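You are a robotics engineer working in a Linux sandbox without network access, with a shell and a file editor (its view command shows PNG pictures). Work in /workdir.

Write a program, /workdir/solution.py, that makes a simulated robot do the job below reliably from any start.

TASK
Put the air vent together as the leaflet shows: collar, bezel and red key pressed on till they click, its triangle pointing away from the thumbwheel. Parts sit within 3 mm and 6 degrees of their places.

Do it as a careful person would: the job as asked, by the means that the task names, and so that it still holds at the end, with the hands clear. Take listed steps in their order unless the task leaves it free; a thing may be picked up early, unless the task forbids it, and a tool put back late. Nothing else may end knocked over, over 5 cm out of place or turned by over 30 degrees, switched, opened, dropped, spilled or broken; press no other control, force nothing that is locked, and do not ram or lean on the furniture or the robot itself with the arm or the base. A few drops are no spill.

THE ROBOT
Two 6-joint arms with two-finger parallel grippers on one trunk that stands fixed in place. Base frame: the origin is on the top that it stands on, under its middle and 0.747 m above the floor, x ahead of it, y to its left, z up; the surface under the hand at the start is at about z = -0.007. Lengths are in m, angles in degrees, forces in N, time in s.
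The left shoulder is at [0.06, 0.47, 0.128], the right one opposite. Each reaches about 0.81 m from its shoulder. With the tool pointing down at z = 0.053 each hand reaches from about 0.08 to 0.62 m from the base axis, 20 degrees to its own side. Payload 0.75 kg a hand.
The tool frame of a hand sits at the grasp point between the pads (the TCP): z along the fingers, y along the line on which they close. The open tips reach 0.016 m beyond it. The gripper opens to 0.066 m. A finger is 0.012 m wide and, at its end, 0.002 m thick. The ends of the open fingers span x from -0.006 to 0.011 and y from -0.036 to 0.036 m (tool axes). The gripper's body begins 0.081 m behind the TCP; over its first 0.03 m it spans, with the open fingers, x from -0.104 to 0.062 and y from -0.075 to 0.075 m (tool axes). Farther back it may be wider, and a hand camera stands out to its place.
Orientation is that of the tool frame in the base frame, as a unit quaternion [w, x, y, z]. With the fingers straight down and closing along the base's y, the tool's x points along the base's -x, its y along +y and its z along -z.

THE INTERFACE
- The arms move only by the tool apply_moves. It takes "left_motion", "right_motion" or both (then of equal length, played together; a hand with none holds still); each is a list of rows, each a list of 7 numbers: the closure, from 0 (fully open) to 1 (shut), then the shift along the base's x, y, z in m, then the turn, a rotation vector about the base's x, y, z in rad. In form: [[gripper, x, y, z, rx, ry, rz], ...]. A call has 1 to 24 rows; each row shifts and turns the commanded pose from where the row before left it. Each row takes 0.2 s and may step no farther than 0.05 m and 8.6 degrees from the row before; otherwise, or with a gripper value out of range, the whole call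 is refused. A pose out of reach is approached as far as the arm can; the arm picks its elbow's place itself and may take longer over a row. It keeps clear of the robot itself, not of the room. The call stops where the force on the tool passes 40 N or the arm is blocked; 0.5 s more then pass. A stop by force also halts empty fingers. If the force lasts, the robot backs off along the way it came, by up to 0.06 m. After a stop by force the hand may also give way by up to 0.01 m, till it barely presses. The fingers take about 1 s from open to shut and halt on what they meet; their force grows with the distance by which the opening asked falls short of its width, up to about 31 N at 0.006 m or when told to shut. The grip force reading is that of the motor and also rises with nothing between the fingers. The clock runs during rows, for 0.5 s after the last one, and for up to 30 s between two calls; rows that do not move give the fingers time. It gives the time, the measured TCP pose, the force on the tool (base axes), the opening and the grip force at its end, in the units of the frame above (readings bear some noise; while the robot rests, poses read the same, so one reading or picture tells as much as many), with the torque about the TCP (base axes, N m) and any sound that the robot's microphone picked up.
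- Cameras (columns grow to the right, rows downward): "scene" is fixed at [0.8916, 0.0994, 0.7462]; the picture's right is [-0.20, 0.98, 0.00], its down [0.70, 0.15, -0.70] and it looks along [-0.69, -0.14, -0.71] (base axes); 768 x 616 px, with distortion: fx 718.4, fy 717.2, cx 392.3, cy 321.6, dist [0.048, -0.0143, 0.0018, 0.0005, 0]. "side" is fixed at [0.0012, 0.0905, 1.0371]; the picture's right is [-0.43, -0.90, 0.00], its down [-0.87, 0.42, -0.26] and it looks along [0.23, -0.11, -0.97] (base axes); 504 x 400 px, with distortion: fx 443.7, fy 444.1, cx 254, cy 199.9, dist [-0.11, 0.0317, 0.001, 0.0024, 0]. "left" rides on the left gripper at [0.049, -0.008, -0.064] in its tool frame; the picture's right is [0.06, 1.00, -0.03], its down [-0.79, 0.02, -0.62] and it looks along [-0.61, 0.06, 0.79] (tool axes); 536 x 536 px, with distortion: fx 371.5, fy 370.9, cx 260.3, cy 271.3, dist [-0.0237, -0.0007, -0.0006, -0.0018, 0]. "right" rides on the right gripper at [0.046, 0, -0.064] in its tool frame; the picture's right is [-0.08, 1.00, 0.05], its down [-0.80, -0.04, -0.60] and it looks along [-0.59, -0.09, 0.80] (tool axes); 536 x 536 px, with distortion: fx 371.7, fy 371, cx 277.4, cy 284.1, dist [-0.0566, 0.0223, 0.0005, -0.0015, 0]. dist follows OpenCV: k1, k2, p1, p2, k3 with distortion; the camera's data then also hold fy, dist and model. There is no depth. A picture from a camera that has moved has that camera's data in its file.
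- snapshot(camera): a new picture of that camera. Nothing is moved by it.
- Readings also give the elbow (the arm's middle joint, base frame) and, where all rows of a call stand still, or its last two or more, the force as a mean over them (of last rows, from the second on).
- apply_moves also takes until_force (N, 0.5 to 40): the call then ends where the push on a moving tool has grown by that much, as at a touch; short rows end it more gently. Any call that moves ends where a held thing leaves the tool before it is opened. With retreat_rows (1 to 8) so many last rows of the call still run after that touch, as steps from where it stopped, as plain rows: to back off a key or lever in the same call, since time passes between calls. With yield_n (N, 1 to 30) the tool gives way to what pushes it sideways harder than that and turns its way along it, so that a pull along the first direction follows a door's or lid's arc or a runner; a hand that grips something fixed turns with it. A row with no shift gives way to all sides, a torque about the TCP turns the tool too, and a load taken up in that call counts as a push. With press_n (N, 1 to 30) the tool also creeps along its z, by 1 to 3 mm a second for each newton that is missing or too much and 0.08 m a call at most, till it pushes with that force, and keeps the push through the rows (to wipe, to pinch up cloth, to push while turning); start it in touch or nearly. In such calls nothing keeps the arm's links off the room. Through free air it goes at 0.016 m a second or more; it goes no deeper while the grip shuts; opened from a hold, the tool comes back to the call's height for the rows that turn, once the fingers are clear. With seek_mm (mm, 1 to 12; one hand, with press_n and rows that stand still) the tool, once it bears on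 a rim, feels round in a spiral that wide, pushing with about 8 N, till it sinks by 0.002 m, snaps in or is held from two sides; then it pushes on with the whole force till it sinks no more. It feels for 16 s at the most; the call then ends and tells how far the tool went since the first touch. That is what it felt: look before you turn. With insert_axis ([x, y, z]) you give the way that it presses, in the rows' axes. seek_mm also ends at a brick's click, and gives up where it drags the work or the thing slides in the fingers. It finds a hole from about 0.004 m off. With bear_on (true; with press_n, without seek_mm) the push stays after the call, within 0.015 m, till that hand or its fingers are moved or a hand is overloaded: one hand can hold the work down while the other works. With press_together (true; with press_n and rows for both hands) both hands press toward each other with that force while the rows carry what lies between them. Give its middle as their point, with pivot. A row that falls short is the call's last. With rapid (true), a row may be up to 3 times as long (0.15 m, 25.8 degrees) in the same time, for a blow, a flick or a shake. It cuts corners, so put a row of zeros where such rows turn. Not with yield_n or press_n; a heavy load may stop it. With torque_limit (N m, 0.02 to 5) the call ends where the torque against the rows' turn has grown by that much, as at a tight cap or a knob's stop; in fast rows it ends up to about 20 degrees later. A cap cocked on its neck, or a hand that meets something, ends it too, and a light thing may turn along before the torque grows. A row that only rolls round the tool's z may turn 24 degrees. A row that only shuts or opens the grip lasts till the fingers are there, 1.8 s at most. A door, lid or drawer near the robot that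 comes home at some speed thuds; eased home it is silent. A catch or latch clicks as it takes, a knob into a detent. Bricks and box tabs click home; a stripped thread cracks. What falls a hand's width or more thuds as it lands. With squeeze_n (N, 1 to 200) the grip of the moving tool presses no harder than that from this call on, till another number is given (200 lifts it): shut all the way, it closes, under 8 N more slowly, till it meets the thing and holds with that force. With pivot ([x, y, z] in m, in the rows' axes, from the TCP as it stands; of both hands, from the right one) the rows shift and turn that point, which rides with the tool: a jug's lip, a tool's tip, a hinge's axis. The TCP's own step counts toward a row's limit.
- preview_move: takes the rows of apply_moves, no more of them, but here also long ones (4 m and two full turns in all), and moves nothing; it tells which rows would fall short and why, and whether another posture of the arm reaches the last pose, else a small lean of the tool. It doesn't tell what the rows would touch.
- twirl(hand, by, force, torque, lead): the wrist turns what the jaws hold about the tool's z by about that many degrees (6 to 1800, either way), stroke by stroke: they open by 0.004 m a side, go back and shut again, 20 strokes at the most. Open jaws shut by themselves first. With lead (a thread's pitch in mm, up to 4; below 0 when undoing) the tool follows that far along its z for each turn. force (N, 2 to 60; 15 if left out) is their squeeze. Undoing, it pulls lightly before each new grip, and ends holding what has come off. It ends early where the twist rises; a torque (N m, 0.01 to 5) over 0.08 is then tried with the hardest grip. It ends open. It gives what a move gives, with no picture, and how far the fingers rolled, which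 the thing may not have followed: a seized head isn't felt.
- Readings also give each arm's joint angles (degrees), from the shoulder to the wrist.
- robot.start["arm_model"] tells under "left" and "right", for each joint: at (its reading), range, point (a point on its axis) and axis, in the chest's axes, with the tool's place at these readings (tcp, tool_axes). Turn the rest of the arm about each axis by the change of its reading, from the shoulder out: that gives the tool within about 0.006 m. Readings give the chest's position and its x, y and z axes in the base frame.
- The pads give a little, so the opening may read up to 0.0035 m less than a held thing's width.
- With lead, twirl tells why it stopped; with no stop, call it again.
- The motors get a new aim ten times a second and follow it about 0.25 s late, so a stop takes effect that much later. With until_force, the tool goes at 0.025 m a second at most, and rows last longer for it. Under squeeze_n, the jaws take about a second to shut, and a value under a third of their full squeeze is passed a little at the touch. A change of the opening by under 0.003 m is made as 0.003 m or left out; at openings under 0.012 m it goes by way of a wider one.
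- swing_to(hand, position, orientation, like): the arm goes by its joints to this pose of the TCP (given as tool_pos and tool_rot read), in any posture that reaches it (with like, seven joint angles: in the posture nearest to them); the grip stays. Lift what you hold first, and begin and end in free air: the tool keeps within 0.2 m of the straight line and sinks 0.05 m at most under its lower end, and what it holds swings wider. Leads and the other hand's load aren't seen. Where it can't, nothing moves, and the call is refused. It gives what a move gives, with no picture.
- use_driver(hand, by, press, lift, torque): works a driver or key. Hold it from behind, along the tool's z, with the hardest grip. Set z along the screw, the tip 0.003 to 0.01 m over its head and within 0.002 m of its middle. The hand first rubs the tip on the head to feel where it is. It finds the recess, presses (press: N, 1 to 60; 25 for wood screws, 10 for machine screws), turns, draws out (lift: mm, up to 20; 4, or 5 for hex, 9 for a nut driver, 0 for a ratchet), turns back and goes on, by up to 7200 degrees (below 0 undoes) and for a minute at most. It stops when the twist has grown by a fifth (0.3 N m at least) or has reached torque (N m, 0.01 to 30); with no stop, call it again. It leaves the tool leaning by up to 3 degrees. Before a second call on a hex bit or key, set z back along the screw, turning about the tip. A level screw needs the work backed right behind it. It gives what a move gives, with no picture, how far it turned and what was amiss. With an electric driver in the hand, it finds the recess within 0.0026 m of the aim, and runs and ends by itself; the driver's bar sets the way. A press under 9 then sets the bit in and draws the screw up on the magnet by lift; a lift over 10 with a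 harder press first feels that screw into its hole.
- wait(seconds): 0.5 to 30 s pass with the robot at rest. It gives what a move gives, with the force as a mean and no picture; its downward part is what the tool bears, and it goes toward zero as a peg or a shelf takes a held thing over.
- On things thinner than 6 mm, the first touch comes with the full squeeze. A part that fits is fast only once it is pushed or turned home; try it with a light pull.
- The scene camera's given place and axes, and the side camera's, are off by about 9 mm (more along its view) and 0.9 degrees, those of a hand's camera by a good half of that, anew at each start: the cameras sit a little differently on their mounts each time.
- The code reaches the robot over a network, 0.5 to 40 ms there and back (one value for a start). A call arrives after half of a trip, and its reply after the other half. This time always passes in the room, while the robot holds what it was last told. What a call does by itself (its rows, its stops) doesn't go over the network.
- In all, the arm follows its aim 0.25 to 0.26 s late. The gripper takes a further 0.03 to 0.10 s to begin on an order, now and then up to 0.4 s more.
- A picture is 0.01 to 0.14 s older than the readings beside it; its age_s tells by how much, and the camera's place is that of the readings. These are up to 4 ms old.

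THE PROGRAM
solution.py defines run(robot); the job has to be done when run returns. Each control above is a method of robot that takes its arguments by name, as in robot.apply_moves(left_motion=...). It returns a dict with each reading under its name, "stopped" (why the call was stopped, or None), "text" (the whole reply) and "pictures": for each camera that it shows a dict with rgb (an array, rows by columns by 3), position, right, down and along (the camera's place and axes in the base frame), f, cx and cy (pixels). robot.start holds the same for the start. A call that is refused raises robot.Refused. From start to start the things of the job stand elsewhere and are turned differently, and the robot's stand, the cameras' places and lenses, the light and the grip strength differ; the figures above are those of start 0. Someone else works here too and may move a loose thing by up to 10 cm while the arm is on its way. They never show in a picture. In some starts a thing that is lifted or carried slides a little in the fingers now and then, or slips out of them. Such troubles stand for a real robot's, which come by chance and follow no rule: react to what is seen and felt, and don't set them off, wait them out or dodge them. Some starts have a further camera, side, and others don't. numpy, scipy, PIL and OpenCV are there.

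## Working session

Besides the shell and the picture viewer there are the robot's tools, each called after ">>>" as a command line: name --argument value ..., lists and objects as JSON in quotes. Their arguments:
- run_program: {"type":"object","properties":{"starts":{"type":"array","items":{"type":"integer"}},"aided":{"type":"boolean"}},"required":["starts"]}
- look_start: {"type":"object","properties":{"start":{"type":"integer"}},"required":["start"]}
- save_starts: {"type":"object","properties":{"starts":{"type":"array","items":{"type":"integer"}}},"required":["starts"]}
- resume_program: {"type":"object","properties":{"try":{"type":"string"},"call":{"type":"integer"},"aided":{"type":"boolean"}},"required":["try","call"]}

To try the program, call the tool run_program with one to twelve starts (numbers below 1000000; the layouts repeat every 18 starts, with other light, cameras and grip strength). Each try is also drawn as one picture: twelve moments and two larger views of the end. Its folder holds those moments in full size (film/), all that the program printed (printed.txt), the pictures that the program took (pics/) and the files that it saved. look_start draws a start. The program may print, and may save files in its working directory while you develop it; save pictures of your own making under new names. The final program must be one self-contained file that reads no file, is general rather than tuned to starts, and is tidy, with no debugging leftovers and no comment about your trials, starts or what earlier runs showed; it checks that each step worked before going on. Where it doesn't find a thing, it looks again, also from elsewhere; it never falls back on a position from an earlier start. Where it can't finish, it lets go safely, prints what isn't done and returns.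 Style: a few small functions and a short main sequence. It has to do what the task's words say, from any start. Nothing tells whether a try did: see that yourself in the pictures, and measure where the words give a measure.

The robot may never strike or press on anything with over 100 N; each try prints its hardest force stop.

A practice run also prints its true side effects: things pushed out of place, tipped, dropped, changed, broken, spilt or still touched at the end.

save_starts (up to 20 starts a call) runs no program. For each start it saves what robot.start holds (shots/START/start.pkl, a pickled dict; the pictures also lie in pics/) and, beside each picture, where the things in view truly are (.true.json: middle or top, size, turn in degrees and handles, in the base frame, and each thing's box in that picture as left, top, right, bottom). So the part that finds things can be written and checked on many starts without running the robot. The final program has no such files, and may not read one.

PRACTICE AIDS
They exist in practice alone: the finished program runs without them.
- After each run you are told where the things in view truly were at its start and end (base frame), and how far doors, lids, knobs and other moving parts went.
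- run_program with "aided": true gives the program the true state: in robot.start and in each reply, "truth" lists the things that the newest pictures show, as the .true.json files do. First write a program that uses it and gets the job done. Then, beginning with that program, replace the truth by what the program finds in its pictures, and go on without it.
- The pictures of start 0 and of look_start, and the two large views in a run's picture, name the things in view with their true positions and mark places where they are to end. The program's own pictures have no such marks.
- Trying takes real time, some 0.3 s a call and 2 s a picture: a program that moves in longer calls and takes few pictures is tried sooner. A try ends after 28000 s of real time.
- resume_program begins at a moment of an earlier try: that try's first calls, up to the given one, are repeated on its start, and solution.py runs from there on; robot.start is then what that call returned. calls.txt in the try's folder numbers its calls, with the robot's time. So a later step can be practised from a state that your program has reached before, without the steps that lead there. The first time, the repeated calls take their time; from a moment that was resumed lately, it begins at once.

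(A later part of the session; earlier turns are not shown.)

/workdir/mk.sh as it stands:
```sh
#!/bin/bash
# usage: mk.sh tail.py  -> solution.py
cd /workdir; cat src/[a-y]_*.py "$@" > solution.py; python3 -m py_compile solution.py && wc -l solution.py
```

```bash
cd /workdir && cat src/i_work.py src/h_find.py
```

```text
# ---------------------------------------------------------------- planning a move

# Where the fingertips may go on a part, closing along that pose's y, and the part's width there.
GRIPS = {
    "vane": [(pose((0, 0, -4)), 3.2)],
    "slat": [(pose((x, 0, 0)), 4) for x in (-28, 28)],
    "tabbed slat": [(pose((0, 0, 6)), 8)],
    "collar": [(pose((8, y, 20)), 5) for y in (-38.5, 38.5)],
    "thumbwheel": [(pose((0, 0, 8.5), 90), 12)],
    "bezel": [(pose((18, y, 5.5)), 7.8) for y in (39.9, -39.9)],
    "key": [(pose((0, 0, 4)), 21), (pose((0, 0, 4), 90), 24)],
}
BY_THE_EDGES = pose((0, -3, -3.3), roll=-90), 28
# How a part goes in: shifts and angles (yaw, pitch, roll) counted from its seat and, once it is guided, a sideways
# push in N. The fits are closer than the arms are steady, so one end or corner goes in first and is laid against its
# wall, which then guides the rest.
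HOOK = [((2.5, 4, 20), (0, 2.7, -6), None), ((2.5, 4, 8.5), (0, 2.7, -6), None),
        ((-0.5, -0.2, 8.8), (0, 2.7, -6), (-1.5, -1.5)), ((-0.6, -0.2, 6), (0, 1.35, -6), (-2.5, -2)),
        ((-0.8, -0.2, 4), (0, 0, -6), (-2, -2.5))]
DIP = [((2, 0, 32), (0, -8, 0), None), ((2, 0, 15), (0, -8, 0), None), ((-2.5, 0, 14), (0, -8, 0), (-1.5, 0)),
       ((-1, 0, 8), (0, 0, 0), (-1.5, 0)), ((-0.5, 0, 0.3), (0, 0, 0), (0, 0)), ((1, 0, 0.5), (0, 0, 0), (1.2, 0))]
GATES = {
    "vane": [((0, 0, 26), (20, 0, 0), None), ((0, 0, 11), (20, 0, 0), None), ((0.5, 0, 10), (0, 0, 0), (0.3, 0)),
             ((1, 0, 0.3), (0, 0, 0), (0.3, 0))],
    "collar": HOOK + [((-0.8, -0.5, 2), (0, 0, -3), (-1, -2.5)), ((-0.8, -0.8, 0.5), (0, 0, 0), (-0.5, -1)),
                      ((0, 0, 0), (0, 0, 0), (0, 0))],
    "slat": DIP,
    "tabbed slat": DIP,
    "thumbwheel": [((0, 0, 25), (0, 0, 0), None), ((0, 0, 14), (0, 14, 0), None), ((1.5, 0, 6), (0, 14, 0), (1.2, 0)),
                   ((1, 0, 0.5), (0, 0, 0), (0.8, 0))],
    "bezel": HOOK + [((0.8, -0.2, 4), (0, 0, -6), (2, -1)), ((0.8, -0.5, 2), (0, 0, -3), (1.5, -2.5)),
                     ((0.8, -0.8, 0.5), (0, 0, 0), (1, -1)), ((0, 0, 0), (0, 0, 0), (0, 0))],
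    "key": [((2, 2, 14), (0, 12, -12), None), ((2, 2, 3.3), (0, 12, -12), None),
            ((-0.5, -0.5, 2.8), (0, 12, -12), (-1.2, -1)), ((-0.5, -0.5, 0.5), (0, 0, 0), (-1.2, -1)),
            ((0, 0, 0.3), (0, 0, 0), (0, 0))],
}
# The tool's pose is given in the part's frame, after a turn that swaps the part's ends or swings it on its pins.
Move = collections.namedtuple("Move", "cost arm tool width turn spot")


def gates(bench, part, spot, side):
    """The part's poses and pushes on its way into a spot, with one side or the other going first."""
    if not (spot.base and spot.upright):
        return [(raised(spot.pose, 16), None), (raised(spot.pose, 8), None), (spot.pose, np.zeros(3))]
    return [(spot.pose @ pose(np.multiply(shift, [1, side, 1]) * bench.scale, *np.multiply(angles, [side, 1, side])),
             push and spot.pose[:3, :2] @ np.multiply(push, [1, side])) for shift, angles, push in GATES[part.kind]]


def strain(arm, T, width, blocks):
    """How awkward it is to have the hand there; infinite where it can't be done."""
    if not reaches(arm, T):
        return np.inf
    fingers = np.vstack([finger(side, width + 2, back) for side in (-1, 1) for back in (0, 5, 10, 18, 28, 40, 55)])
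    near, far = (blocks.distance(apply(T, points)).min() for points in (fingers, GRIPPER.edges()[0][::6]))
    _, _, elbow, _, _, wrist = np.degrees(arm.chain.inverse(T))
    faults = [(4 - near) / 3, 6 * (near < 0.2), (30 - far) / 8, (55 - elbow) / 10, (elbow - 142) / 4,
              (abs(wrist) - 140) / 15]
    return np.maximum(faults, 0).sum() if far > 6 else np.inf


def best_move(bench, part, start, spot, grips=None):
    """The easiest way for one hand to take a part from a pose to a spot. Grips that were tried count as harder."""
    blocks, best = bench.obstacles(part), Move(np.inf, *[None] * 5)
    way = [T for side in (1, -1) for T, push in gates(bench, part, spot, side) if push is None] + [spot.pose]
    swaps = (0,) if part.kind in ONE_WAY else (0, 180)
    swings = (0, 15, -15, 30, -30) if part.kind in BLADES and not grips else (0,)
    for swing, pitch, arm, (grip, width), flip, swap in itertools.product(
            swings, (0, 12, -12, 24, -24, 36, -36, 48, -48), bench.arms, grips or GRIPS[part.kind], (0, 180), swaps):
        tool = stretched(grip, bench.scale) @ pose((0, 0, abs(pitch) / 24), flip, pitch) @ DOWN @ inv(TIP)
        turn, cost = pose(yaw=swap, roll=swing), abs(swing) / 12 + abs(pitch) / 20 + (pitch < 0) * 0.2
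        cost += 3 * (abs(pitch) > 40) + sum(m.arm is arm and np.allclose(m.tool, tool) for m in part.tried)
        for poses in (way + [raised(way[0], 20)], [start @ turn, raised(start @ turn, 35)]):
            if cost < best.cost:
                cost += max(strain(arm, T @ tool, width * bench.scale, blocks) for T in poses)
        if cost < best.cost and all(bench.allows(arm, T @ tool) for T in (start @ turn, spot.pose)):
            best = Move(cost, arm, tool, width * bench.scale, turn, spot)
    return best


def bare_spots(bench, part):
    """Spots between the arms where a new picture shows nothing but the table."""
    blocks, reach = bench.obstacles(part), norm(part.shape.edges()[0][:, :2], axis=1).max() + 16
    middles = np.array(list(itertools.product(range(75, 450, 25), range(-120, 121, 30), [bench.table])))
    disc = np.array([(x, y, 0) for x in range(-8, 9) for y in range(-8, 9) if np.hypot(x, y) <= 8]) * reach / 8
    plain = np.zeros(len(middles), bool)
    for view in fixed_views(bench):
        pixels = view.project(apply(inv(view.pose), middles[:, None] + disc))
        colours = np.log(read(view.red_blue, pixels) + 15) @ TO_FEATURES
        plain |= (np.abs(colours - np.median(colours, (0, 1))) < (0.55, 0.18)).all((1, 2))
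    lie = stretched(LIES.get(part.kind, [pose()])[0], bench.scale)
    return [Spot(pose(middle, yaw) @ lie) for middle in middles[plain] for yaw in (0, 90)
            if blocks.distance(middle + disc + [0, 0, 5]).min() > 4]


def free_slots(bench, part):
    """The empty slots of the vent that would take this vane or slat for a while."""
    slots = [Spot(stretched(seat, bench.scale), bench.housing) for kind, seat in STEPS if kind in part.kind]
    return [slot for slot in slots if all(apart(slot.pose, t.pose)[0] > 8 for t in bench.things)]


def next_move(bench, part, seat):
    """The move that takes a part to its seat or, where that is too far, to a spot where the other hand takes over."""
    best = best_move(bench, part, part.pose, seat)
    if best.cost > 4.5:
        for spot in (free_slots if part.kind in BLADES else bare_spots)(bench, part):
            first = best_move(bench, part, part.pose, spot)
            cost = first.cost + 2 + (first.cost + 2 < best.cost and best_move(bench, part, spot.pose, seat).cost)
            best = first._replace(cost=cost) if cost < best.cost else best
    return best


def rolling_moves(bench, part):
    """Moves that set a fallen wheel or key down where it is, turned as far toward upright as a hand can lean."""
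    points, up = apply(part.pose, part.shape.edges()[0]), part.pose[:3, 2]
    for axis in [unit(np.cross(up, [0, 0, 1]))] if up[2] > -0.9 else [*part.pose[:3, :2].T, *-part.pose[:3, :2].T]:
        turn = np.r_[0, 0, 0, axis * min(np.arccos(up[2].clip(-1)), np.radians(75))]
        middle = pose((points.min(0) + points.max(0)) / 2, np.degrees(np.arctan2(-axis[0], axis[1])))
        grip = stretched(inv(part.pose) @ moved(middle, -turn / 2) @ pose((0, 0, -2)), 1 / bench.scale)
        for yaw in range(0, 360, 60):
            roll = middle @ pose(yaw=yaw) @ inv(middle) @ moved(middle, turn) @ inv(middle)
            spot = Spot(raised(roll @ part.pose, points[:, 2].min() - apply(roll, points)[:, 2].min()))
            yield best_move(bench, part, part.pose, spot, [(grip, np.ptp(points @ axis) / bench.scale)])


def hanging_moves(bench, part):
    """Moves that lay a fallen vane or slat flat into its slot in the stand, where it swings upright."""
    for yaw in (0, 180):
        spot = Spot(part.slot.place @ pose(yaw=yaw, roll=90), part.slot.base)
        yield best_move(bench, part, part.pose, spot, [BY_THE_EDGES])


# ---------------------------------------------------------------- finding the things, and calibrating

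OVERVIEWS = ((92, 250), (70, 260), (48, 250), (26, 220))
CLOSER_VIEWS = ((80, 130, 230, 30), (35, 130, 230, 30), (84, 350, 190, 15), (98, 300, 190, 15), (62, 420, 220, 12),
                (44, 400, 220, 12), (22, 380, 260, 12), (112, 220))
# The ways in which things lie on the table, the usual one first, and the heights at which a dropped part may lie.
LIES = {
    "housing": [pose((0, 0, 8))],
    "vane": [pose((0, 0, 2), roll=90)], "slat": [pose((0, 0, 2), roll=90)], "tabbed slat": [pose((0, 0, 3), roll=94)],
    "thumbwheel": [pose((0, 0, 17)), pose((0, 0, 14.4), pitch=56)],
    "key": [pose(), pose((0, 0, 13), pitch=180)]
    + [pose((0, 0, 10.5 if by % 180 else 12), pitch=90) @ pose(yaw=by) for by in (0, 90, 180, 270)],
}
LEDGES = (0, 10, 32, 52, 80)


def survey(bench, perches):
    """Pictures of the table from both hands."""
    views = []
    for arm in bench.arms:
        bench.park(bench.other(arm))
        arm.closure = 0.0
        for numbers in perches:
            bench.travel(arm, perch(arm, *numbers))
            views.append((arm, arm.joints, bench.look(arm)))
    return views


def posed(shots):
    for arm, joints, view in shots:
        view.pose = arm.chain.forward(joints + arm.offsets)[0] @ arm.mount
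    return [view for _, _, view in shots]


def fixed_views(bench):
    """Pictures from the room's cameras, whose poses are corrected on the housing once that is known."""
    for arm in bench.arms:
        bench.park(arm)
    views = [bench.picture(name) for name in ("scene", "side") if name in bench.robot.start["pictures"]]
    return bench.aligned(views) if bench.housing else views


def search(views, shape, height, spread, yaws):
    """The poses at which one or other of these pictures seems to show a shape."""
    hints = sorted((hint for view in views for hint in sweep(view, shape, height, yaws)[:2]), key=lambda h: -h[0])
    for _, view, rough in hints[:7]:
        rough = fit([view], shape, rough, spread, count=1).pose
        for T in [rough @ pose(yaw=by) for by in range(0, 360 if np.ptp(yaws) > 180 else 1, 30)]:
            found = polish([view], shape, T, T, spread)
            if found.score > 0.68:
                yield found.pose


def support(views, shape, T, others):
    """How well the pictures together bear out that a shape stands at T."""
    checks = [polish([view], shape, T, T, doubt(2, 0.5), others) for view in views]
    return sum(f.count * max(f.score - 0.55, 0) for f in checks)


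def calibrate(bench, housing):
    """Looks at the housing from all round, to learn the joints' offsets, the cameras' mounts and the parts' size."""
    mounts, sightings = [arm.mount for arm in bench.arms], []
    given = np.r_[np.zeros(24), housing[:2, 3], 0, yaw_of(housing), 1]
    loose = np.r_[np.tile([.02, .01, .01, .05, .03, .05, 5, 5, 5, .006, .006, .006], 2), 30, 30, 8, 3, .05]

    def misses(x):
        seen = [gap(bench.arms[k].chain.forward(joints + x[12 * k:][:6])[0] @ moved(mounts[k], x[12 * k + 6:][:6])
                    @ stretched(sight, x[28]), pose(x[24:27], x[27])) for k, joints, sight in sightings]
        return np.r_[np.ravel(np.array(seen) * [2, 2, 2, 300, 300, 300]), (x - given) / loose]

    def adopt(x):
        x = least_squares(misses, x, x_scale=loose, loss="soft_l1", ftol=1e-4).x
        for k, arm in enumerate(bench.arms):
            arm.offsets, arm.mount = x[12 * k:][:6], moved(mounts[k], x[12 * k + 6:][:6])
        return x

    x = given.copy()
    for k, arm in enumerate(bench.arms):
        bench.park(bench.other(arm))
        views = []
        for angles in ((0, -12), (0, 15), (-70, 25), (-140, 35), (-90, -10), (90, -10), (140, 35), (70, 25)):
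            T = first_free(bench, arm, (vantage(arm, x[24:27] + [0, 0, 18], distance, *angles, lean)
                                        for distance in (225, 280) for lean in range(0, 45, 5)))
            if T is None:
                continue
            bench.travel(arm, T)
            view, spread = bench.look(arm), doubt(15, 3) if len(views) < 4 else doubt(6, 1.5)
            found = fit([view], SHAPES["housing"].scaled(x[28]), pose(x[24:27], x[27]), spread)
            if found.score > 0.68:
                views.append(view)
                sightings.append((k, arm.joints, stretched(inv(view.pose) @ found.pose, 1 / x[28])))
                x = adopt(x)
        if len(views) < 4:
            raise Trouble("the housing was not seen well enough to calibrate on")
        for view in views:
            view.mask[:] = 1
        found = max((fit_mount(view, arm.mount, arm.width) for view in views), key=lambda f: f.score)
        if found.score > 0.7:
            given[12 * k + 6:][:3], loose[12 * k + 6:][:3] = gap(mounts[k], found.pose)[:3], 0.1
            x = adopt(x)
    bench.scale, bench.table = x[28], x[26] - 8 * x[28]
    bench.housing = Thing("housing", bench.scale)
    bench.housing.put(pose(x[24:27], x[27]))
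    bench.things.append(bench.housing)


def candidates(bench, thing, views, height):
    """Poses at which a thing may lie this high over the table, each with a weight that favours its usual lie."""
    yaws = range(-130, -45, 6) if thing.kind == "leaflet" else range(0, 360, 9)
    tilt = 5 if height else 0.5
    spread = doubt((6, 6, 1.5 + tilt), (tilt, tilt, 4)) if bench.housing else doubt(15, 3)
    for n, lie in enumerate(stretched(lie, bench.scale) for lie in LIES.get(thing.kind, [pose()])):
        for T in search(views, bench.loaded(thing).at(lie), bench.table + height * bench.scale, spread, yaws):
            if thing.kind not in BLADES or bench.room(thing, T @ lie).min() > 2:  # any wall's edge looks like a blade
                yield T @ lie, 1 if n else 2


def locate(bench, thing, views=None):
    """Looks for a thing in the given pictures and, while in doubt, in more from elsewhere. Tells if it was found."""
    shape, seen, found = bench.loaded(thing), [], []
    most, enough = 0, 200 if thing.kind in BLADES else 55
    for look in (lambda: views or posed(survey(bench, OVERVIEWS)), lambda: posed(survey(bench, CLOSER_VIEWS)),
                 lambda: fixed_views(bench)):
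        new = look()
        seen += new
        for height in LEDGES if thing.tried and thing.kind not in BLADES else LEDGES[:1]:
            found += candidates(bench, thing, new, height)
            for T, weight in found:
                weight *= support(seen, shape, T, bench.around(thing, T))
                if weight > most:
                    most = weight
                    thing.put(T)
            if most > 2 * enough:
                return True
    return most > enough


def likeliest_tabs(views, poses):
    """Sorts the slats' poses by how much the brightness changes along their middles, as a tab makes it do."""
    points = np.array([(x, y, z) for y in (-3, 0, 3) for z in (9, 12, 15) for x in range(-24, 25, 3)])
    changes = np.zeros(len(poses))
    for view in views:
        pixels = np.vstack([view.project(apply(inv(view.pose) @ T, points)) for T in poses])
        if view.usable(pixels).all():
            brightness = np.log(read(view.red_blue, pixels[None]).sum(2) + 30).reshape(len(poses), 9, -1)
            changes += np.abs(np.diff(brightness)).sum((1, 2))
    return [poses[i] for i in np.argsort(-changes)]


def take_stock(bench):
    """Finds the housing, calibrates on it, and finds everything else."""
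    shots, housing = survey(bench, OVERVIEWS), Thing("housing", 1)
    if not locate(bench, housing, posed(shots)):
        raise Trouble("the housing was not found")
    calibrate(bench, housing.pose)
    views = posed(shots)
    for kind in ("leaflet", "vane stand", "slat stand", "collar", "bezel", "key", "thumbwheel"):
        thing = Thing(kind, 1 if kind == "leaflet" else bench.scale, pose((0, 0, -500)))
        bench.things += [thing] + [Thing(kind.split()[0], bench.scale, pose((0, y, 28 - PIN_DEPTH)), thing)
                                   for y in {"vane stand": VANE_RACK, "slat stand": SLAT_RACK}.get(kind, ())]
        if not locate(bench, thing, views):
            raise Trouble(f"the {kind} was not found")
    slats = [t for t in bench.things if t.kind == "slat"]
    for slat, T in zip(slats, likeliest_tabs(views, [t.pose for t in slats])):
        slat.place = slat.slot.place = inv(slat.base.pose) @ T
    slats[0].kind, slats[0].shape = "tabbed slat", SHAPES["tabbed slat"].scaled(bench.scale)
    fixed_views(bench)
```

```bash
cd /workdir && cat src/f_arm.py src/g_bench.py; cat ex/dbg.py ex/full.py
```

```text
# ---------------------------------------------------------------- moving an arm

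TOUCH = 12  # N; the joints' friction alone stays under this
STIFFNESS = 1000 * np.array([43, 265, 227, 10, 37, 10])  # of the joints, in N mm per rad


class Trouble(Exception):
    """A step did not work."""


def latch_sounds(reply):
    return re.findall("snap|click|pop", str(reply.get("heard")))


class Arm:
    """One arm. Its pose is the tool's true one, as far as the offsets of the joints' readings are known.

    A joint hangs off its aim by its sag, which is learnt as it moves, and follows the aim only after some play.
    """

    def __init__(self, robot, side, sounds):
        self.robot, self.side, self.sounds, self.chain = robot, side, sounds, Chain(robot.start, side)
        self.offsets, self.drift, self.closure = np.zeros(6), np.zeros(6), 0.0
        self.play = np.radians([0.15, 0.7, 0.43, 0.15, 0.2, 0.15])
        self.mount = inv(self.take_in(robot.start)) @ View(robot.start["pictures"][side]).pose
        self.aim = self.joints + self.sag(self.joints)

    @property
    def pose(self):
        return self.chain.forward(self.joints + self.offsets)[0]

    def sag(self, joints):
        reach = norm((self.chain.forward(joints)[2][4] - self.chain.points[1])[:2])
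        return np.radians([0, -0.0028 * (reach - 250), -0.45, 0, -0.1, 0]) + self.drift

    def take_in(self, reply):
        T = pose(1000 * np.array(reply[self.side + "_tool_pos"]))
        T[:3, :3] = Rotation.from_quat(np.roll(reply[self.side + "_tool_rot"], -1)).as_matrix()
        self.joints, self.width = self.chain.inverse(T), 1000 * reply[self.side + "_gripper_width"]
        self.force = np.array(reply[self.side + "_force"])
        return T

    def aims(self, path):
        return [joints - self.offsets + self.sag(joints) for joints in path]

    def steps(self, aims):
        poses = [self.chain.forward(aim)[0] for aim in [self.aim] + aims]
        return [gap(a, b) / [1000, 1000, 1000, 1, 1, 1] for a, b in zip(poses, poses[1:])]

    def may_follow(self, path):
        rows = [[0.5, *step] for step in self.steps(self.aims(path))]
        return "short" not in self.robot.preview_move(**{self.side + "_motion": rows})["text"]

    def send(self, aims):
        rows = []
        for step in self.steps(aims):
            n = int(max(norm(step[:3]) / 0.035, norm(step[3:]) / 0.14)) + 1
            rows += [[self.closure, *step / n]] * n
        self.aim = aims[-1]
        for first in range(0, len(rows), 24):
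            reply = self.robot.apply_moves(**{self.side + "_motion": rows[first:first + 24]})
            self.take_in(reply)
            self.sounds += latch_sounds(reply)
            if reply["stopped"] or "out of reach" in reply["text"]:
                self.aim = self.joints.copy()
                raise Trouble(f"the {self.side} arm did not get there ({reply['stopped'] or 'out of reach'})")

    def follow(self, path):
        """Goes through a list of true joint angles."""
        self.drift *= 0.5
        aims = self.aims(path)
        aims[-1] += self.play * np.clip((path[-1] - path[-2]) / 0.01, -1, 1)
        self.send(aims[1:] + aims[-1:])

    def nudge(self, target, push=None):
        """One short move toward a pose. The smallest corrections are left to the wrist, which sticks least.

        With a push (force and torque), the hand also bears on what it touches, and lets that guide it.
        """
        T, J, _ = self.chain.forward(self.joints + self.offsets)
        step, guided = self.chain.inverse(target) - self.chain.inverse(T), push is not None
        load, free = J.T @ push / STIFFNESS if guided else 0, np.abs(step) > np.radians([0.1, 0.15, 0.15, -1, -1, 0.2])
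        J[3:] *= 40
        step[free], step[~free] = np.linalg.lstsq(J[:, free], J @ step, rcond=None)[0], 0
        way, goal = np.sign(step) * (np.abs(step) > np.radians(0.07)), self.joints + step
        self.send([goal + self.sag(goal) + way * self.play + load])
        gain = np.array([0, 0.4, 0.4, 0, 0, 0]) if guided else 0.4
        self.drift = np.clip(self.drift + gain * (goal - self.joints), -0.025, 0.025)

    def glide(self, target, within=0.6, push=None):
        """Goes straight to a pose nearby in short steps. It ends early where it comes down on something."""
        start, step, heard = self.pose, gap(self.pose, target), len(self.sounds)
        shares = np.linspace(0, 1, int(max(norm(step[:3]) / 6, norm(step[3:]) / 0.1)) + 2)[1:]
        for share in [*shares, *[1] * (5 if push is None else 2)]:
            self.nudge(self.level_with(moved(start, share * step)), push)
            if self.force[2] > TOUCH:
                self.drift[1:3] = 0
            if (norm(gap(self.pose, self.level_with(target)) * [1, 1, 0.6, 30, 30, 50]) < within
                    or step[2] < 2 and (self.force[2] > TOUCH or self.sounds[heard:])):
                break

    def level_with(self, T):
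        """The pose at the hand's own height, if that is near enough: the heavy joints would only hunt about it."""
        above = self.pose[2, 3] - T[2, 3]
        return raised(T, above) if -2.2 < above < 1 else T

    def rise(self, by):
        self.glide(raised(self.pose, by), 4, np.zeros(6))

    def relax(self):
        """Stops pushing on whatever the hand has met."""
        self.drift[:] = 0
        self.send([self.joints + self.sag(self.joints)])

    def open_to(self, width):
        self.closure = float(np.clip(1 - width / 66, 0, 1))
        self.send([self.aim] * 2)


# ---------------------------------------------------------------- what is known about the bench

class Spot:
    """A pose on a thing, in a hand or, with no base, in the room."""

    def __init__(self, place, base=None):
        self.place, self.base = place, base

    @property
    def pose(self):
        return self.base.pose @ self.place if self.base else self.place

    @property
    def upright(self):
        return self.pose[2, 2] > 0.75

    def put(self, T, base=None):
        self.place, self.base = inv(base.pose) @ T if base else T, base


class Thing(Spot):
    """A shape at a spot. A part remembers its slot in its stand, and the moves that were begun with it."""

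    def __init__(self, kind, scale, place=np.eye(4), base=None):
        super().__init__(stretched(place, scale), base)
        self.kind, self.shape, self.tried = kind, SHAPES[kind].scaled(scale), []
        self.slot = base and Spot(self.place, base)


class Bench:
    """The arms and the things, with the size of the parts and the height of the table at this start."""

    def __init__(self, robot):
        self.robot, self.sounds = robot, []
        self.arms = [Arm(robot, side, self.sounds) for side in ("left", "right")]
        self.scale, self.table, self.things, self.housing, self.cameras = 1.0, 0.0, [], None, {}

    @property
    def latches(self):
        """How many more latches were heard to take during this step than to come undone."""
        return len(self.sounds) - 2 * self.sounds.count("pop")

    @property
    def clicked(self):
        return any(sound != "pop" for sound in self.sounds)

    def other(self, arm):
        return self.arms[arm is self.arms[0]]

    def loose(self, kind):
        return next(t for t in self.things if t.kind == kind and t.base is not self.housing)

    def loaded(self, thing):
        """The shape of a thing with all that it bears."""
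        load = [t.shape.at(t.place) for t in self.things if t.base is thing]
        return union([thing.shape] + load) if load else thing.shape

    def around(self, thing, T):
        """The shape of everything else that is near a thing when it stands at T."""
        return union(t.shape.at(t.pose) for t in self.things if thing not in (t, t.base) and apart(t.pose, T)[0] < 250)

    def room(self, thing, T):
        """How far each edge point of a thing at T would be from all other things."""
        return (self.around(thing, T) + ROBOT).distance(apply(T, thing.shape.edges()[0][::3]))

    def picture(self, camera):
        reply = self.robot.snapshot(camera=camera)
        self.sounds += latch_sounds(reply)
        view = View(reply["pictures"][camera])
        view.camera, view.pose = camera, self.cameras.get(camera, view.pose)
        for arm in self.arms:
            hide_fingers(view, arm.pose, arm.width)
        return view

    def look(self, arm):
        self.cameras[arm.side] = arm.pose @ arm.mount
        return self.picture(arm.side)

    def aligned(self, views):
        """Those pictures that show the vent, with their cameras' poses corrected on it."""
        vent, good = self.housing, []
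        for view in views:
            spread = doubt(2.5, 0.5) if view.camera in self.cameras else doubt(18, 0.9)
            found = fit([view], self.loaded(vent), vent.pose, spread, self.around(vent, vent.pose))
            if found.score > 0.5:
                view.pose = self.cameras[view.camera] = vent.pose @ inv(found.pose) @ view.pose
                good.append(view)
        return good

    def update(self, thing, views, spread, least=0.55):
        """Refits a thing near where it is thought to be, and tells whether it is there."""
        found = fit(views, self.loaded(thing), thing.pose, spread, self.around(thing, thing.pose))
        if found.score > least:
            thing.put(found.pose, thing.base)
        return found.score > least

    def obstacles(self, *ignored):
        return (union(t.shape.at(t.pose) for t in self.things if t not in ignored and t.base not in self.arms)
                + ROBOT + box(900, 900, (-50, self.table), "table"))

    def route(self, arm, target):
        """The joints that lift the hand, swing it over clear of everything, and lower it to the target."""
        blocks = self.obstacles() + GRIPPER.at(self.other(arm).pose)
        points = np.vstack([GRIPPER.edges()[0][::6], TIP[:3, 3]]
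                           + [apply(t.place, t.shape.edges()[0][::8]) for t in self.things if t.base is arm])
        rise, fall = (climb(arm, T, self.table + 180) for T in (arm.pose, target))
        tucked = [np.r_[ends[-1][0], np.radians([-10, 105, 0, 85]), ends[-1][5]] for ends in (rise, fall)]
        ways = [spaced([rise[-1], *via, fall[-1]]) for via in ([], [np.mean(tucked, axis=0)], tucked)]
        way = max(ways, key=lambda w: min(25, *(blocks.distance(apply(arm.chain.forward(q)[0], points)).min() for q in w)))
        return rise + way[1:-1] + fall[::-1]

    def travel(self, arm, target):
        arm.follow(self.route(arm, target))

    def allows(self, arm, T):
        """Whether the robot lets the hand come so near to its own body, and a little nearer."""
        if ROBOT.distance(apply(T, GRIPPER.edges()[0][::6])).min() > 70:
            return True
        nearby = [arm.chain.inverse(pose((x, y, -4)) @ T) for x in (-3, 3) for y in (-3, 3)]
        path = self.route(arm, T)
        return arm.may_follow(path[::len(path) // 19 + 1] + nearby)

    def park(self, arm):
        if apart(arm.pose, perch(arm, 26, 220))[0] > 30:
            self.travel(arm, perch(arm, 26, 220))


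def reaches(arm, T, bend=27):
    """Whether the arm can put the tool there with its elbow bent by this much and room left in every joint."""
    joints = arm.chain.inverse(T)
    return (bend < np.degrees(joints[2]) < 160 and np.degrees(joints[4]) > 15
            and np.all((joints > arm.chain.ranges[:, 0] + 0.08) & (joints < arm.chain.ranges[:, 1] - 0.08)))


def climb(arm, T, height):
    """The joints on the way straight up from a pose, to this height or as far as the arm gets."""
    poses = [raised(T, by) for by in np.arange(0, max(height - T[2, 3], 1), 20)]
    return [arm.chain.inverse(P) for P in poses[:1] + list(itertools.takewhile(lambda P: reaches(arm, P), poses[1:]))]


def spaced(path):
    return path[:1] + [q for a, b in zip(path, path[1:]) for q in np.linspace(a, b, int(np.abs(b - a).max() / .13) + 2)[1:]]


def perch(arm, turn, out, height=280, pitch=15):
    """A pose high over the table, turned this far inward about the arm's shoulder."""
    return pose((*arm.chain.points[1][:2], 0), turn * arm.chain.senses[0]) @ pose((out, 0, height), 0, pitch) @ DOWN


def vantage(arm, spot, distance, yaw=0, pitch=0, lean=0):
    """A pose from which the hand's camera sees a spot; the angles count from the arm's own line to it."""
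    bearing = np.degrees(np.arctan2(*(spot - arm.chain.points[1])[1::-1]))
    return (pose(spot, bearing, -lean) @ pose(yaw=yaw, pitch=pitch) @ DOWN
            @ pose(distance * np.array([0.45, 0, -0.89]) - arm.mount[:3, 3]))


def first_free(bench, arm, poses):
    """The first of these poses that the arm reaches, well clear of everything, or None."""
    blocks, points = bench.obstacles(), np.vstack([GRIPPER.edges()[0][::6], finger(1, 66, 0), finger(-1, 66, 0)])
    return next((T for T in poses if reaches(arm, T, 40) and blocks.distance(apply(T, points)).min() > 35), None)


# ---- debugging
import pickle, time, sys
np.set_printoptions(precision=1,suppress=True,linewidth=200)
DBG=dict(fits=[],moves=[],nudges={},states={},n=0,truth={})
class Spy:
    def __init__(s,r): s.r=r; s.start=r.start; s.Refused=r.Refused; DBG['start']=r.start
    def __getattr__(s,name):
        def call(**k):
            o=getattr(s.r,name)(**k); DBG['n']+=1
            t=o.get('truth') or []
            if t: DBG['truth'][DBG['n']]=t['things'] if isinstance(t,dict) else t
            if name=='apply_moves': DBG['moves'].append((DBG['n'],name,k,{a:b for a,b in o.items() if a not in('pictures','truth')}))
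            return o
        return call
_pic=Bench.picture
def picture(self,cam):
    v=_pic(self,cam); v.n=DBG['n']; return v
Bench.picture=picture
_nudge=Arm.nudge
def nudge(self,target,push=None):
    T0=self.pose; _nudge(self,target,push); DBG['nudges'][DBG['n']]=(T0,target,self.pose,self.drift.copy())
Arm.nudge=nudge
_fit=fit
def fit(views,shape,guess,spread,others=None,count=2):
    f=_fit(views,shape,guess,spread,others,count)
    if sys._getframe(1).f_code.co_name!='search':
        DBG['fits'].append(dict(n=DBG['n'],views=[(getattr(v,'n',0),v.pose.copy(),np.packbits(v.mask)) for v in views],shape=shape.boxes,guess=guess,spread=spread,others=others.boxes if others else None,fit=tuple(f),kind=getattr(sys._getframe(1).f_locals.get('thing'),'kind','')))
    return f
fit_=fit
def dump(): 
    import gzip; pickle.dump(DBG,gzip.open('dbg.pkl.gz','wb',1))
def true_near(kind,T):
    t=DBG['truth'][max(DBG['truth'])] if DBG['truth'] else []
    t=[x for x in t if kind.split()[-1] in x['name'] and 'stand' not in x['name']]
    if t:
        x=min(t,key=lambda x:norm(1000*np.array(x['centre'])-T[:3,3])); return x['centre'],x['yaw'],x['tilt']
def save_state(b):
    r=b.robot
    for o in [b]+b.arms: o.robot=None
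    idx=lambda t: None if t is None else ('arm',b.arms.index(t)) if t in b.arms else ('thing',b.things.index(t))
    DBG['states'][DBG['n']]=pickle.dumps(dict(arms=[{k:v for k,v in a.__dict__.items() if k not in('robot','chain','sounds')} for a in b.arms],things=[({k:v for k,v in t.__dict__.items() if k not in('base','shape','tried','slot')}|dict(tried=[(m.cost,b.arms.index(m.arm),m.tool,m.width,m.turn,(m.spot.place,idx(m.spot.base))) for m in t.tried],slot=t.slot and (t.slot.place,idx(t.slot.base))),t.shape.boxes,idx(t.base)) for t in b.things],bench={k:v for k,v in b.__dict__.items() if k not in('robot','arms','things','housing','sounds')}))
    for o in [b]+b.arms: o.robot=r
def load_state(b,blob):
    S=pickle.loads(blob); b.__dict__.update(S['bench']); b.things=[Thing(d['kind'],1) for d,_,_ in S['things']]; b.housing=b.things[0]
    for a,d in zip(b.arms,S['arms']): a.__dict__.update(d)
    for t,(d,boxes,i) in zip(b.things,S['things']): t.__dict__.update(d); t.shape=Shape(boxes); sp=lambda s: s and Spot(s[0],s[1] and b.things[s[1][1]]); t.slot=sp(d.get('slot')); t.tried=[Move(m[0],b.arms[m[1]],*m[2:5],sp(m[5]) if m[5:] else None) for m in d.get('tried',[])]; t.base=i and (b.arms if i[0]=='arm' else b.things)[i[1]]

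_tipped=tipped
def tipped(bench,slat):
    save_state(bench); t=_tipped(bench,slat)
    if t: print('TIPPED',DBG['n'])
    return t
_misfit=misfit
def misfit(part,spot):
    m=_misfit(part,spot); who=sys._getframe(1).f_code.co_name
    DBG.setdefault('misfit',[]).append((DBG['n'],who,part.kind,m,to_step(inv(spot.pose)@part.pose)*[1,1,1,57,57,57],DBG['fits'][-1]['fit'][1]))
    LINE.append('%s%.1f'%(who[0],m)); return m
LINE=[]
_install=install
def install(bench,part,seat):
    save_state(bench); n=DBG['n']; LINE.clear()
    try: _install(bench,part,seat)
    finally: print(part.kind,n,*LINE,*bench.sounds)
_press=press
def press(bench,part):
    save_state(bench); n=DBG['n']
    try: _press(bench,part)
    finally: LINE.append('F%.0f'%max(m[3][s+'_force'][2] for m in DBG['moves'] if m[0]>n for s in ('left','right')))
_carry=carry
def carry(bench,part,move):
    save_state(bench); LINE.append('%s:%.1f'%(move.arm.side[0].upper() if move.arm else '-',move.cost))
    try: return _carry(bench,part,move)
    except Trouble: LINE.append('!%d'%DBG['n']); save_state(bench); raise
_run=run
def run(robot):
    t0=time.time()
    try: _run(Spy(robot))
    finally: dump(); print(DBG['n'],round(time.time()-t0))
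```

```bash
cd /workdir && ./mk.sh && awk '{ if (length($0) > 120) print FILENAME": "FNR": "length($0) }' solution.py; cat src/a_geom.py src/b_model.py src/b_parts.py
```

```text
1408 solution.py
solution.py: 725: 123
solution.py: 758: 124
"""Puts the air vent together: vanes, collar, slats, thumbwheel, bezel, red key.

Every thing is a model made of boxes whose edges are fitted to the pictures. The hands are steered by what their own
cameras see, since the arms' readings are too rough for the fits. Lengths are in mm, poses are 4 x 4 matrices.
"""
import collections
import itertools
import re

import cv2
import numpy as np
from numpy.linalg import inv, norm
from scipy.optimize import least_squares
from scipy.spatial.transform import Rotation


# ---------------------------------------------------------------- poses

def pose(at=(0, 0, 0), yaw=0.0, pitch=0.0, roll=0.0):
    T = np.eye(4)
    T[:3, :3] = Rotation.from_euler("ZYX", [yaw, pitch, roll], degrees=True).as_matrix()
    T[:3, 3] = at
    return T


def from_step(step):
    """The pose for a shift and a rotation vector (rad)."""
    T = np.eye(4)
    T[:3, :3] = Rotation.from_rotvec(step[3:]).as_matrix()
    T[:3, 3] = step[:3]
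    return T


def to_step(T):
    return np.r_[T[:3, 3], Rotation.from_matrix(T[:3, :3]).as_rotvec()]


def gap(start, end):
    """Shift and rotation vector from one pose to another, in the axes in which both are given."""
    return np.r_[end[:3, 3] - start[:3, 3], Rotation.from_matrix(end[:3, :3] @ start[:3, :3].T).as_rotvec()]


def moved(T, step):
    out = from_step(np.r_[0, 0, 0, step[3:]]) @ T
    out[:3, 3] = T[:3, 3] + step[:3]
    return out


def raised(T, by):
    return pose((0, 0, by)) @ T


def stretched(T, by):
    return pose(T[:3, 3] * (by - 1)) @ T


def apart(one, other):
    """The distance and the angle (degrees) between two poses."""
    step = gap(one, other)
    return norm(step[:3]), np.degrees(norm(step[3:]))


def apply(T, points):
    return np.asarray(points) @ T[:3, :3].T + T[:3, 3]


def yaw_of(T):
    return np.degrees(np.arctan2(T[1, 0], T[0, 0]))


def unit(v):
    return v / (norm(v, axis=-1, keepdims=True) + 1e-9)


# ---------------------------------------------------------------- shapes

# Rough (red, blue) values of a material's top faces and of its side faces.
PAINTS = {"table": ((60, 120), (60, 120)), "wood": ((200, 125), (120, 60)), "black": ((48, 55), (9, 9)),
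          "grey": ((125, 140), (48, 55)), "chrome": ((180, 190), (70, 85)), "white": ((235, 235), (140, 135)),
          "shaded": ((165, 160), (140, 135)), "red": ((220, 45), (150, 20))}
SHADES = np.log(np.array(list(PAINTS.values()), float) + 15)


class Shape:
    """A union of boxes, each with a pose, half sizes and a paint."""

    def __init__(self, boxes=()):
        self.boxes = list(boxes)
        self.poses = np.array([b[0] for b in self.boxes], np.float32).reshape(-1, 4, 4)
        self.halves = np.array([b[1] for b in self.boxes], np.float32).reshape(-1, 3)
        self.paints = np.array([list(PAINTS).index(b[2]) for b in self.boxes], int)
        self._edges = None

    def __add__(self, other):
        return Shape(self.boxes + other.boxes)

    def at(self, T):
        return Shape((T @ B, half, paint) for B, half, paint in self.boxes)

    def scaled(self, by):
        return Shape((stretched(B, by), half * by, paint) for B, half, paint in self.boxes)

    def local(self, points):
        """The points in every box's own axes: boxes by points by 3."""
        return (np.float32(points)[None] - self.poses[:, None, :3, 3]) @ self.poses[:, :3, :3]

    def distance(self, points):
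        return norm(np.maximum(np.abs(self.local(points)) - self.halves[:, None], 0), axis=2).min(0)

    def paint_at(self, points):
        inside = (np.abs(self.local(points)) < self.halves[:, None]).all(2)
        return np.where(inside.any(0), self.paints[inside.argmax(0)], 0)

    def edges(self):
        """Points on the creases and paint borders, their directions, and weights that are low where shadows lie."""
        if self._edges is None:
            spacing = np.clip(self.halves.max() / 15, 1.5, 3.5)
            found = []
            for B, half, _ in self.boxes:
                for k, a, b in itertools.product(range(3), (-1, 1), (-1, 1)):
                    (along, u, v), size = np.roll(B[:3, :3].T, -k, 0), np.roll(half, -k)
                    n = int(round(2 * size[0] / spacing))
                    middle = B[:3, 3] + a * size[1] * u + b * size[2] * v
                    found += [(middle + size[0] * ((2 * i + 1) / n - 1) * along, along, u, v) for i in range(n)]
            points, along, u, v = np.array(found).transpose(1, 0, 2)
            around = np.sort([self.paint_at(points + a * u + b * v) for a in (-.3, .3) for b in (-.3, .3)], axis=0)
            solid = (around > 0).sum(0)
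            keep = (solid % 2 == 1) | ((solid == 2) & (around[2] != around[3]))
            shaded = (solid == 3) | (points[:, 2] < points[:, 2].min() + 0.1)
            self._edges = points[keep], along[keep], np.where(shaded, 0.25, 1)[keep]
        return self._edges

    def cast(self, eye, rays, up, shrink=0.0):
        """How far along each ray it meets the shape, and the shade there (the table's where it misses)."""
        start = self.local([eye])
        slope = 1 / (np.float32(rays)[None] @ self.poses[:, :3, :3] + np.float32(1e-9))
        middle, reach = -start * slope, np.abs(slope) * (self.halves[:, None] - shrink)
        near, far = middle - reach, middle + reach
        enter = np.maximum(np.maximum(near[..., 0], near[..., 1]), near[..., 2])
        enter[(enter > np.minimum(np.minimum(far[..., 0], far[..., 1]), far[..., 2])) | (enter < 0)] = np.inf
        hit, each = enter.argmin(0), np.arange(len(rays))
        upright = np.abs(self.poses[hit, :3, near[hit, each].argmax(1)] @ up) < 0.5
        return enter[hit, each], SHADES[np.where(enter[hit, each] < np.inf, self.paints[hit], 0), upright.astype(int)]


def box(xs, ys, zs, paint):
    """A box from three ranges; a single number stands for minus to plus that much."""
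    spans = np.array([(-s, s) if np.isscalar(s) else sorted(s) for s in (xs, ys, zs)], float)
    return Shape([(pose(spans.mean(1)), (spans[:, 1] - spans[:, 0]) / 2, paint)])


def union(shapes):
    return Shape(b for shape in shapes for b in shape.boxes)


def twice(shape):
    return shape + shape.at(pose(yaw=180))


def frame(outer, inner, zs, paint):
    return twice(box(outer[0], (inner[1], outer[1]), zs, paint) + box((inner[0], outer[0]), inner[1], zs, paint))


def comb(half, ys, zs, notches, paint):
    """A wall along x with notches in its top."""
    ends = [-half] + [x + side * 3.4 for x in notches for side in (-1, 1)] + [half]
    teeth = [box(ends[i:i + 2], ys, (zs[1] - 6, zs[1]), paint) for i in range(0, len(ends), 2)]
    return union(teeth) + box(half, ys, (zs[0], zs[1] - 6), paint)


def drum(half, radius, sides, paint):
    """A cylinder along x."""
    plank = box(half, radius * np.tan(np.pi / sides), radius, paint)
    return union(plank.at(pose(roll=360 * i / sides)) for i in range(sides // 2))

# ---------------------------------------------------------------- the things, at their nominal size

ACROSS = pose(yaw=90)
VANE_SLOTS, SLAT_SLOTS = (-69, -43, -17, 9, 35), (-27, -9, 9, 27)
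VANE_RACK, SLAT_RACK = (-64, -32, 0, 32, 64), (-45, -15, 15, 45)
PIN_DEPTH = 3.3  # of a pin's axis under the top of the wall that bears it


def stand(half, length, notches):
    return (twice(comb(length, (half - 5, half), (0, 28), notches, "white"))
            + box(length, half - 5, (0, 3.3), "shaded")).at(ACROSS)


SKIRT = frame((92.8, 43.8), (90, 41), (0, 7.6), "grey")
SLAT = (box(66, 2, (8.7, 10.7), "chrome") + box(66, 1.5, (-17.3, 8.7), "black") + twice(box((66, 72), 2, 2, "black")))
SHAPES = {
    "housing": union(comb(90, (36 * s, 41 * s), (0, 36), VANE_SLOTS, "black") for s in (-1, 1))
    + box((-90, -85), 36, (0, 36), "black") + box((51, 90), 36, (0, 36), "black") + box(118, 66, (-8, 0), "wood")
    + twice(union(box(xs, ys, (0, 15), "wood")
                  for xs, ys in (((90, 102.6), 24.8), ((42, 78), (41, 53.6)), ((-42, -78), (41, 53.6))))),
    "vane stand": stand(41, 80, VANE_RACK),
    "slat stand": stand(73, 61, SLAT_RACK),
    "vane": box(35, 1.6, (-17.3, 10.7), "grey") + twice(box((35, 40), 2, 2, "grey")),
    "slat": SLAT,
    "tabbed slat": box(14.4, 4, (5, 16.7), "chrome") + SLAT,
    "collar": twice(box(90, (36, 41), (5, 36), "grey")) + SKIRT
    + union(comb(36, (-x - 5, -x), (5, 36), notches, "grey").at(ACROSS)
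            for x, notches in ((-90, SLAT_SLOTS), (51, SLAT_SLOTS), (56, (-14,)), (85, (-14,)))),
    "thumbwheel": drum(6, 17, 24, "black") + drum(11, 4.5, 8, "black") + box(16, 2, 2, "black"),
    "bezel": frame((90, 41), (85, 36), (5, 14), "chrome") + frame((92.8, 43.8), (90, 41), (0, 7.6), "chrome")
    + box((51, 61), 36, (5, 14), "chrome") + box((61, 85), (5.6, 36), (5, 14), "chrome")
    + box((64.2, 81.8), (14.7, 29.3), (14, 19), "black"),
    "key": union(box(6.5, (3, 4.6), (12.4, 13), "white").at(pose((0, -1.5, 0), yaw)) for yaw in (60, 180, 300))
    + box(12, 10.5, (5, 12.9), "red") + frame((12, 10.5), (9, 7.5), (0, 5), "red"),
    "leaflet": box(210, (0, 3), (0, 303), "white").at(pose(roll=-30)),
}
BLADES = ("vane", "slat", "tabbed slat")
ONE_WAY = ("housing", "collar", "bezel", "key")  # the others are alike from both ends
# The leaflet's steps: each part with its seat on the housing.
STEPS = ([("vane", pose((x, 0, 32.7), 90)) for x in VANE_SLOTS] + [("collar", pose((0, 0, 31)))]
         + [("tabbed slat" if y == -9 else "slat", pose((-17, y, 63.7))) for y in (-9, -27, 9, 27)]
         + [("thumbwheel", pose((73, -14, 63.7))), ("bezel", pose((0, 0, 62.2))), ("key", pose((73, 22, 76.3)))])
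```

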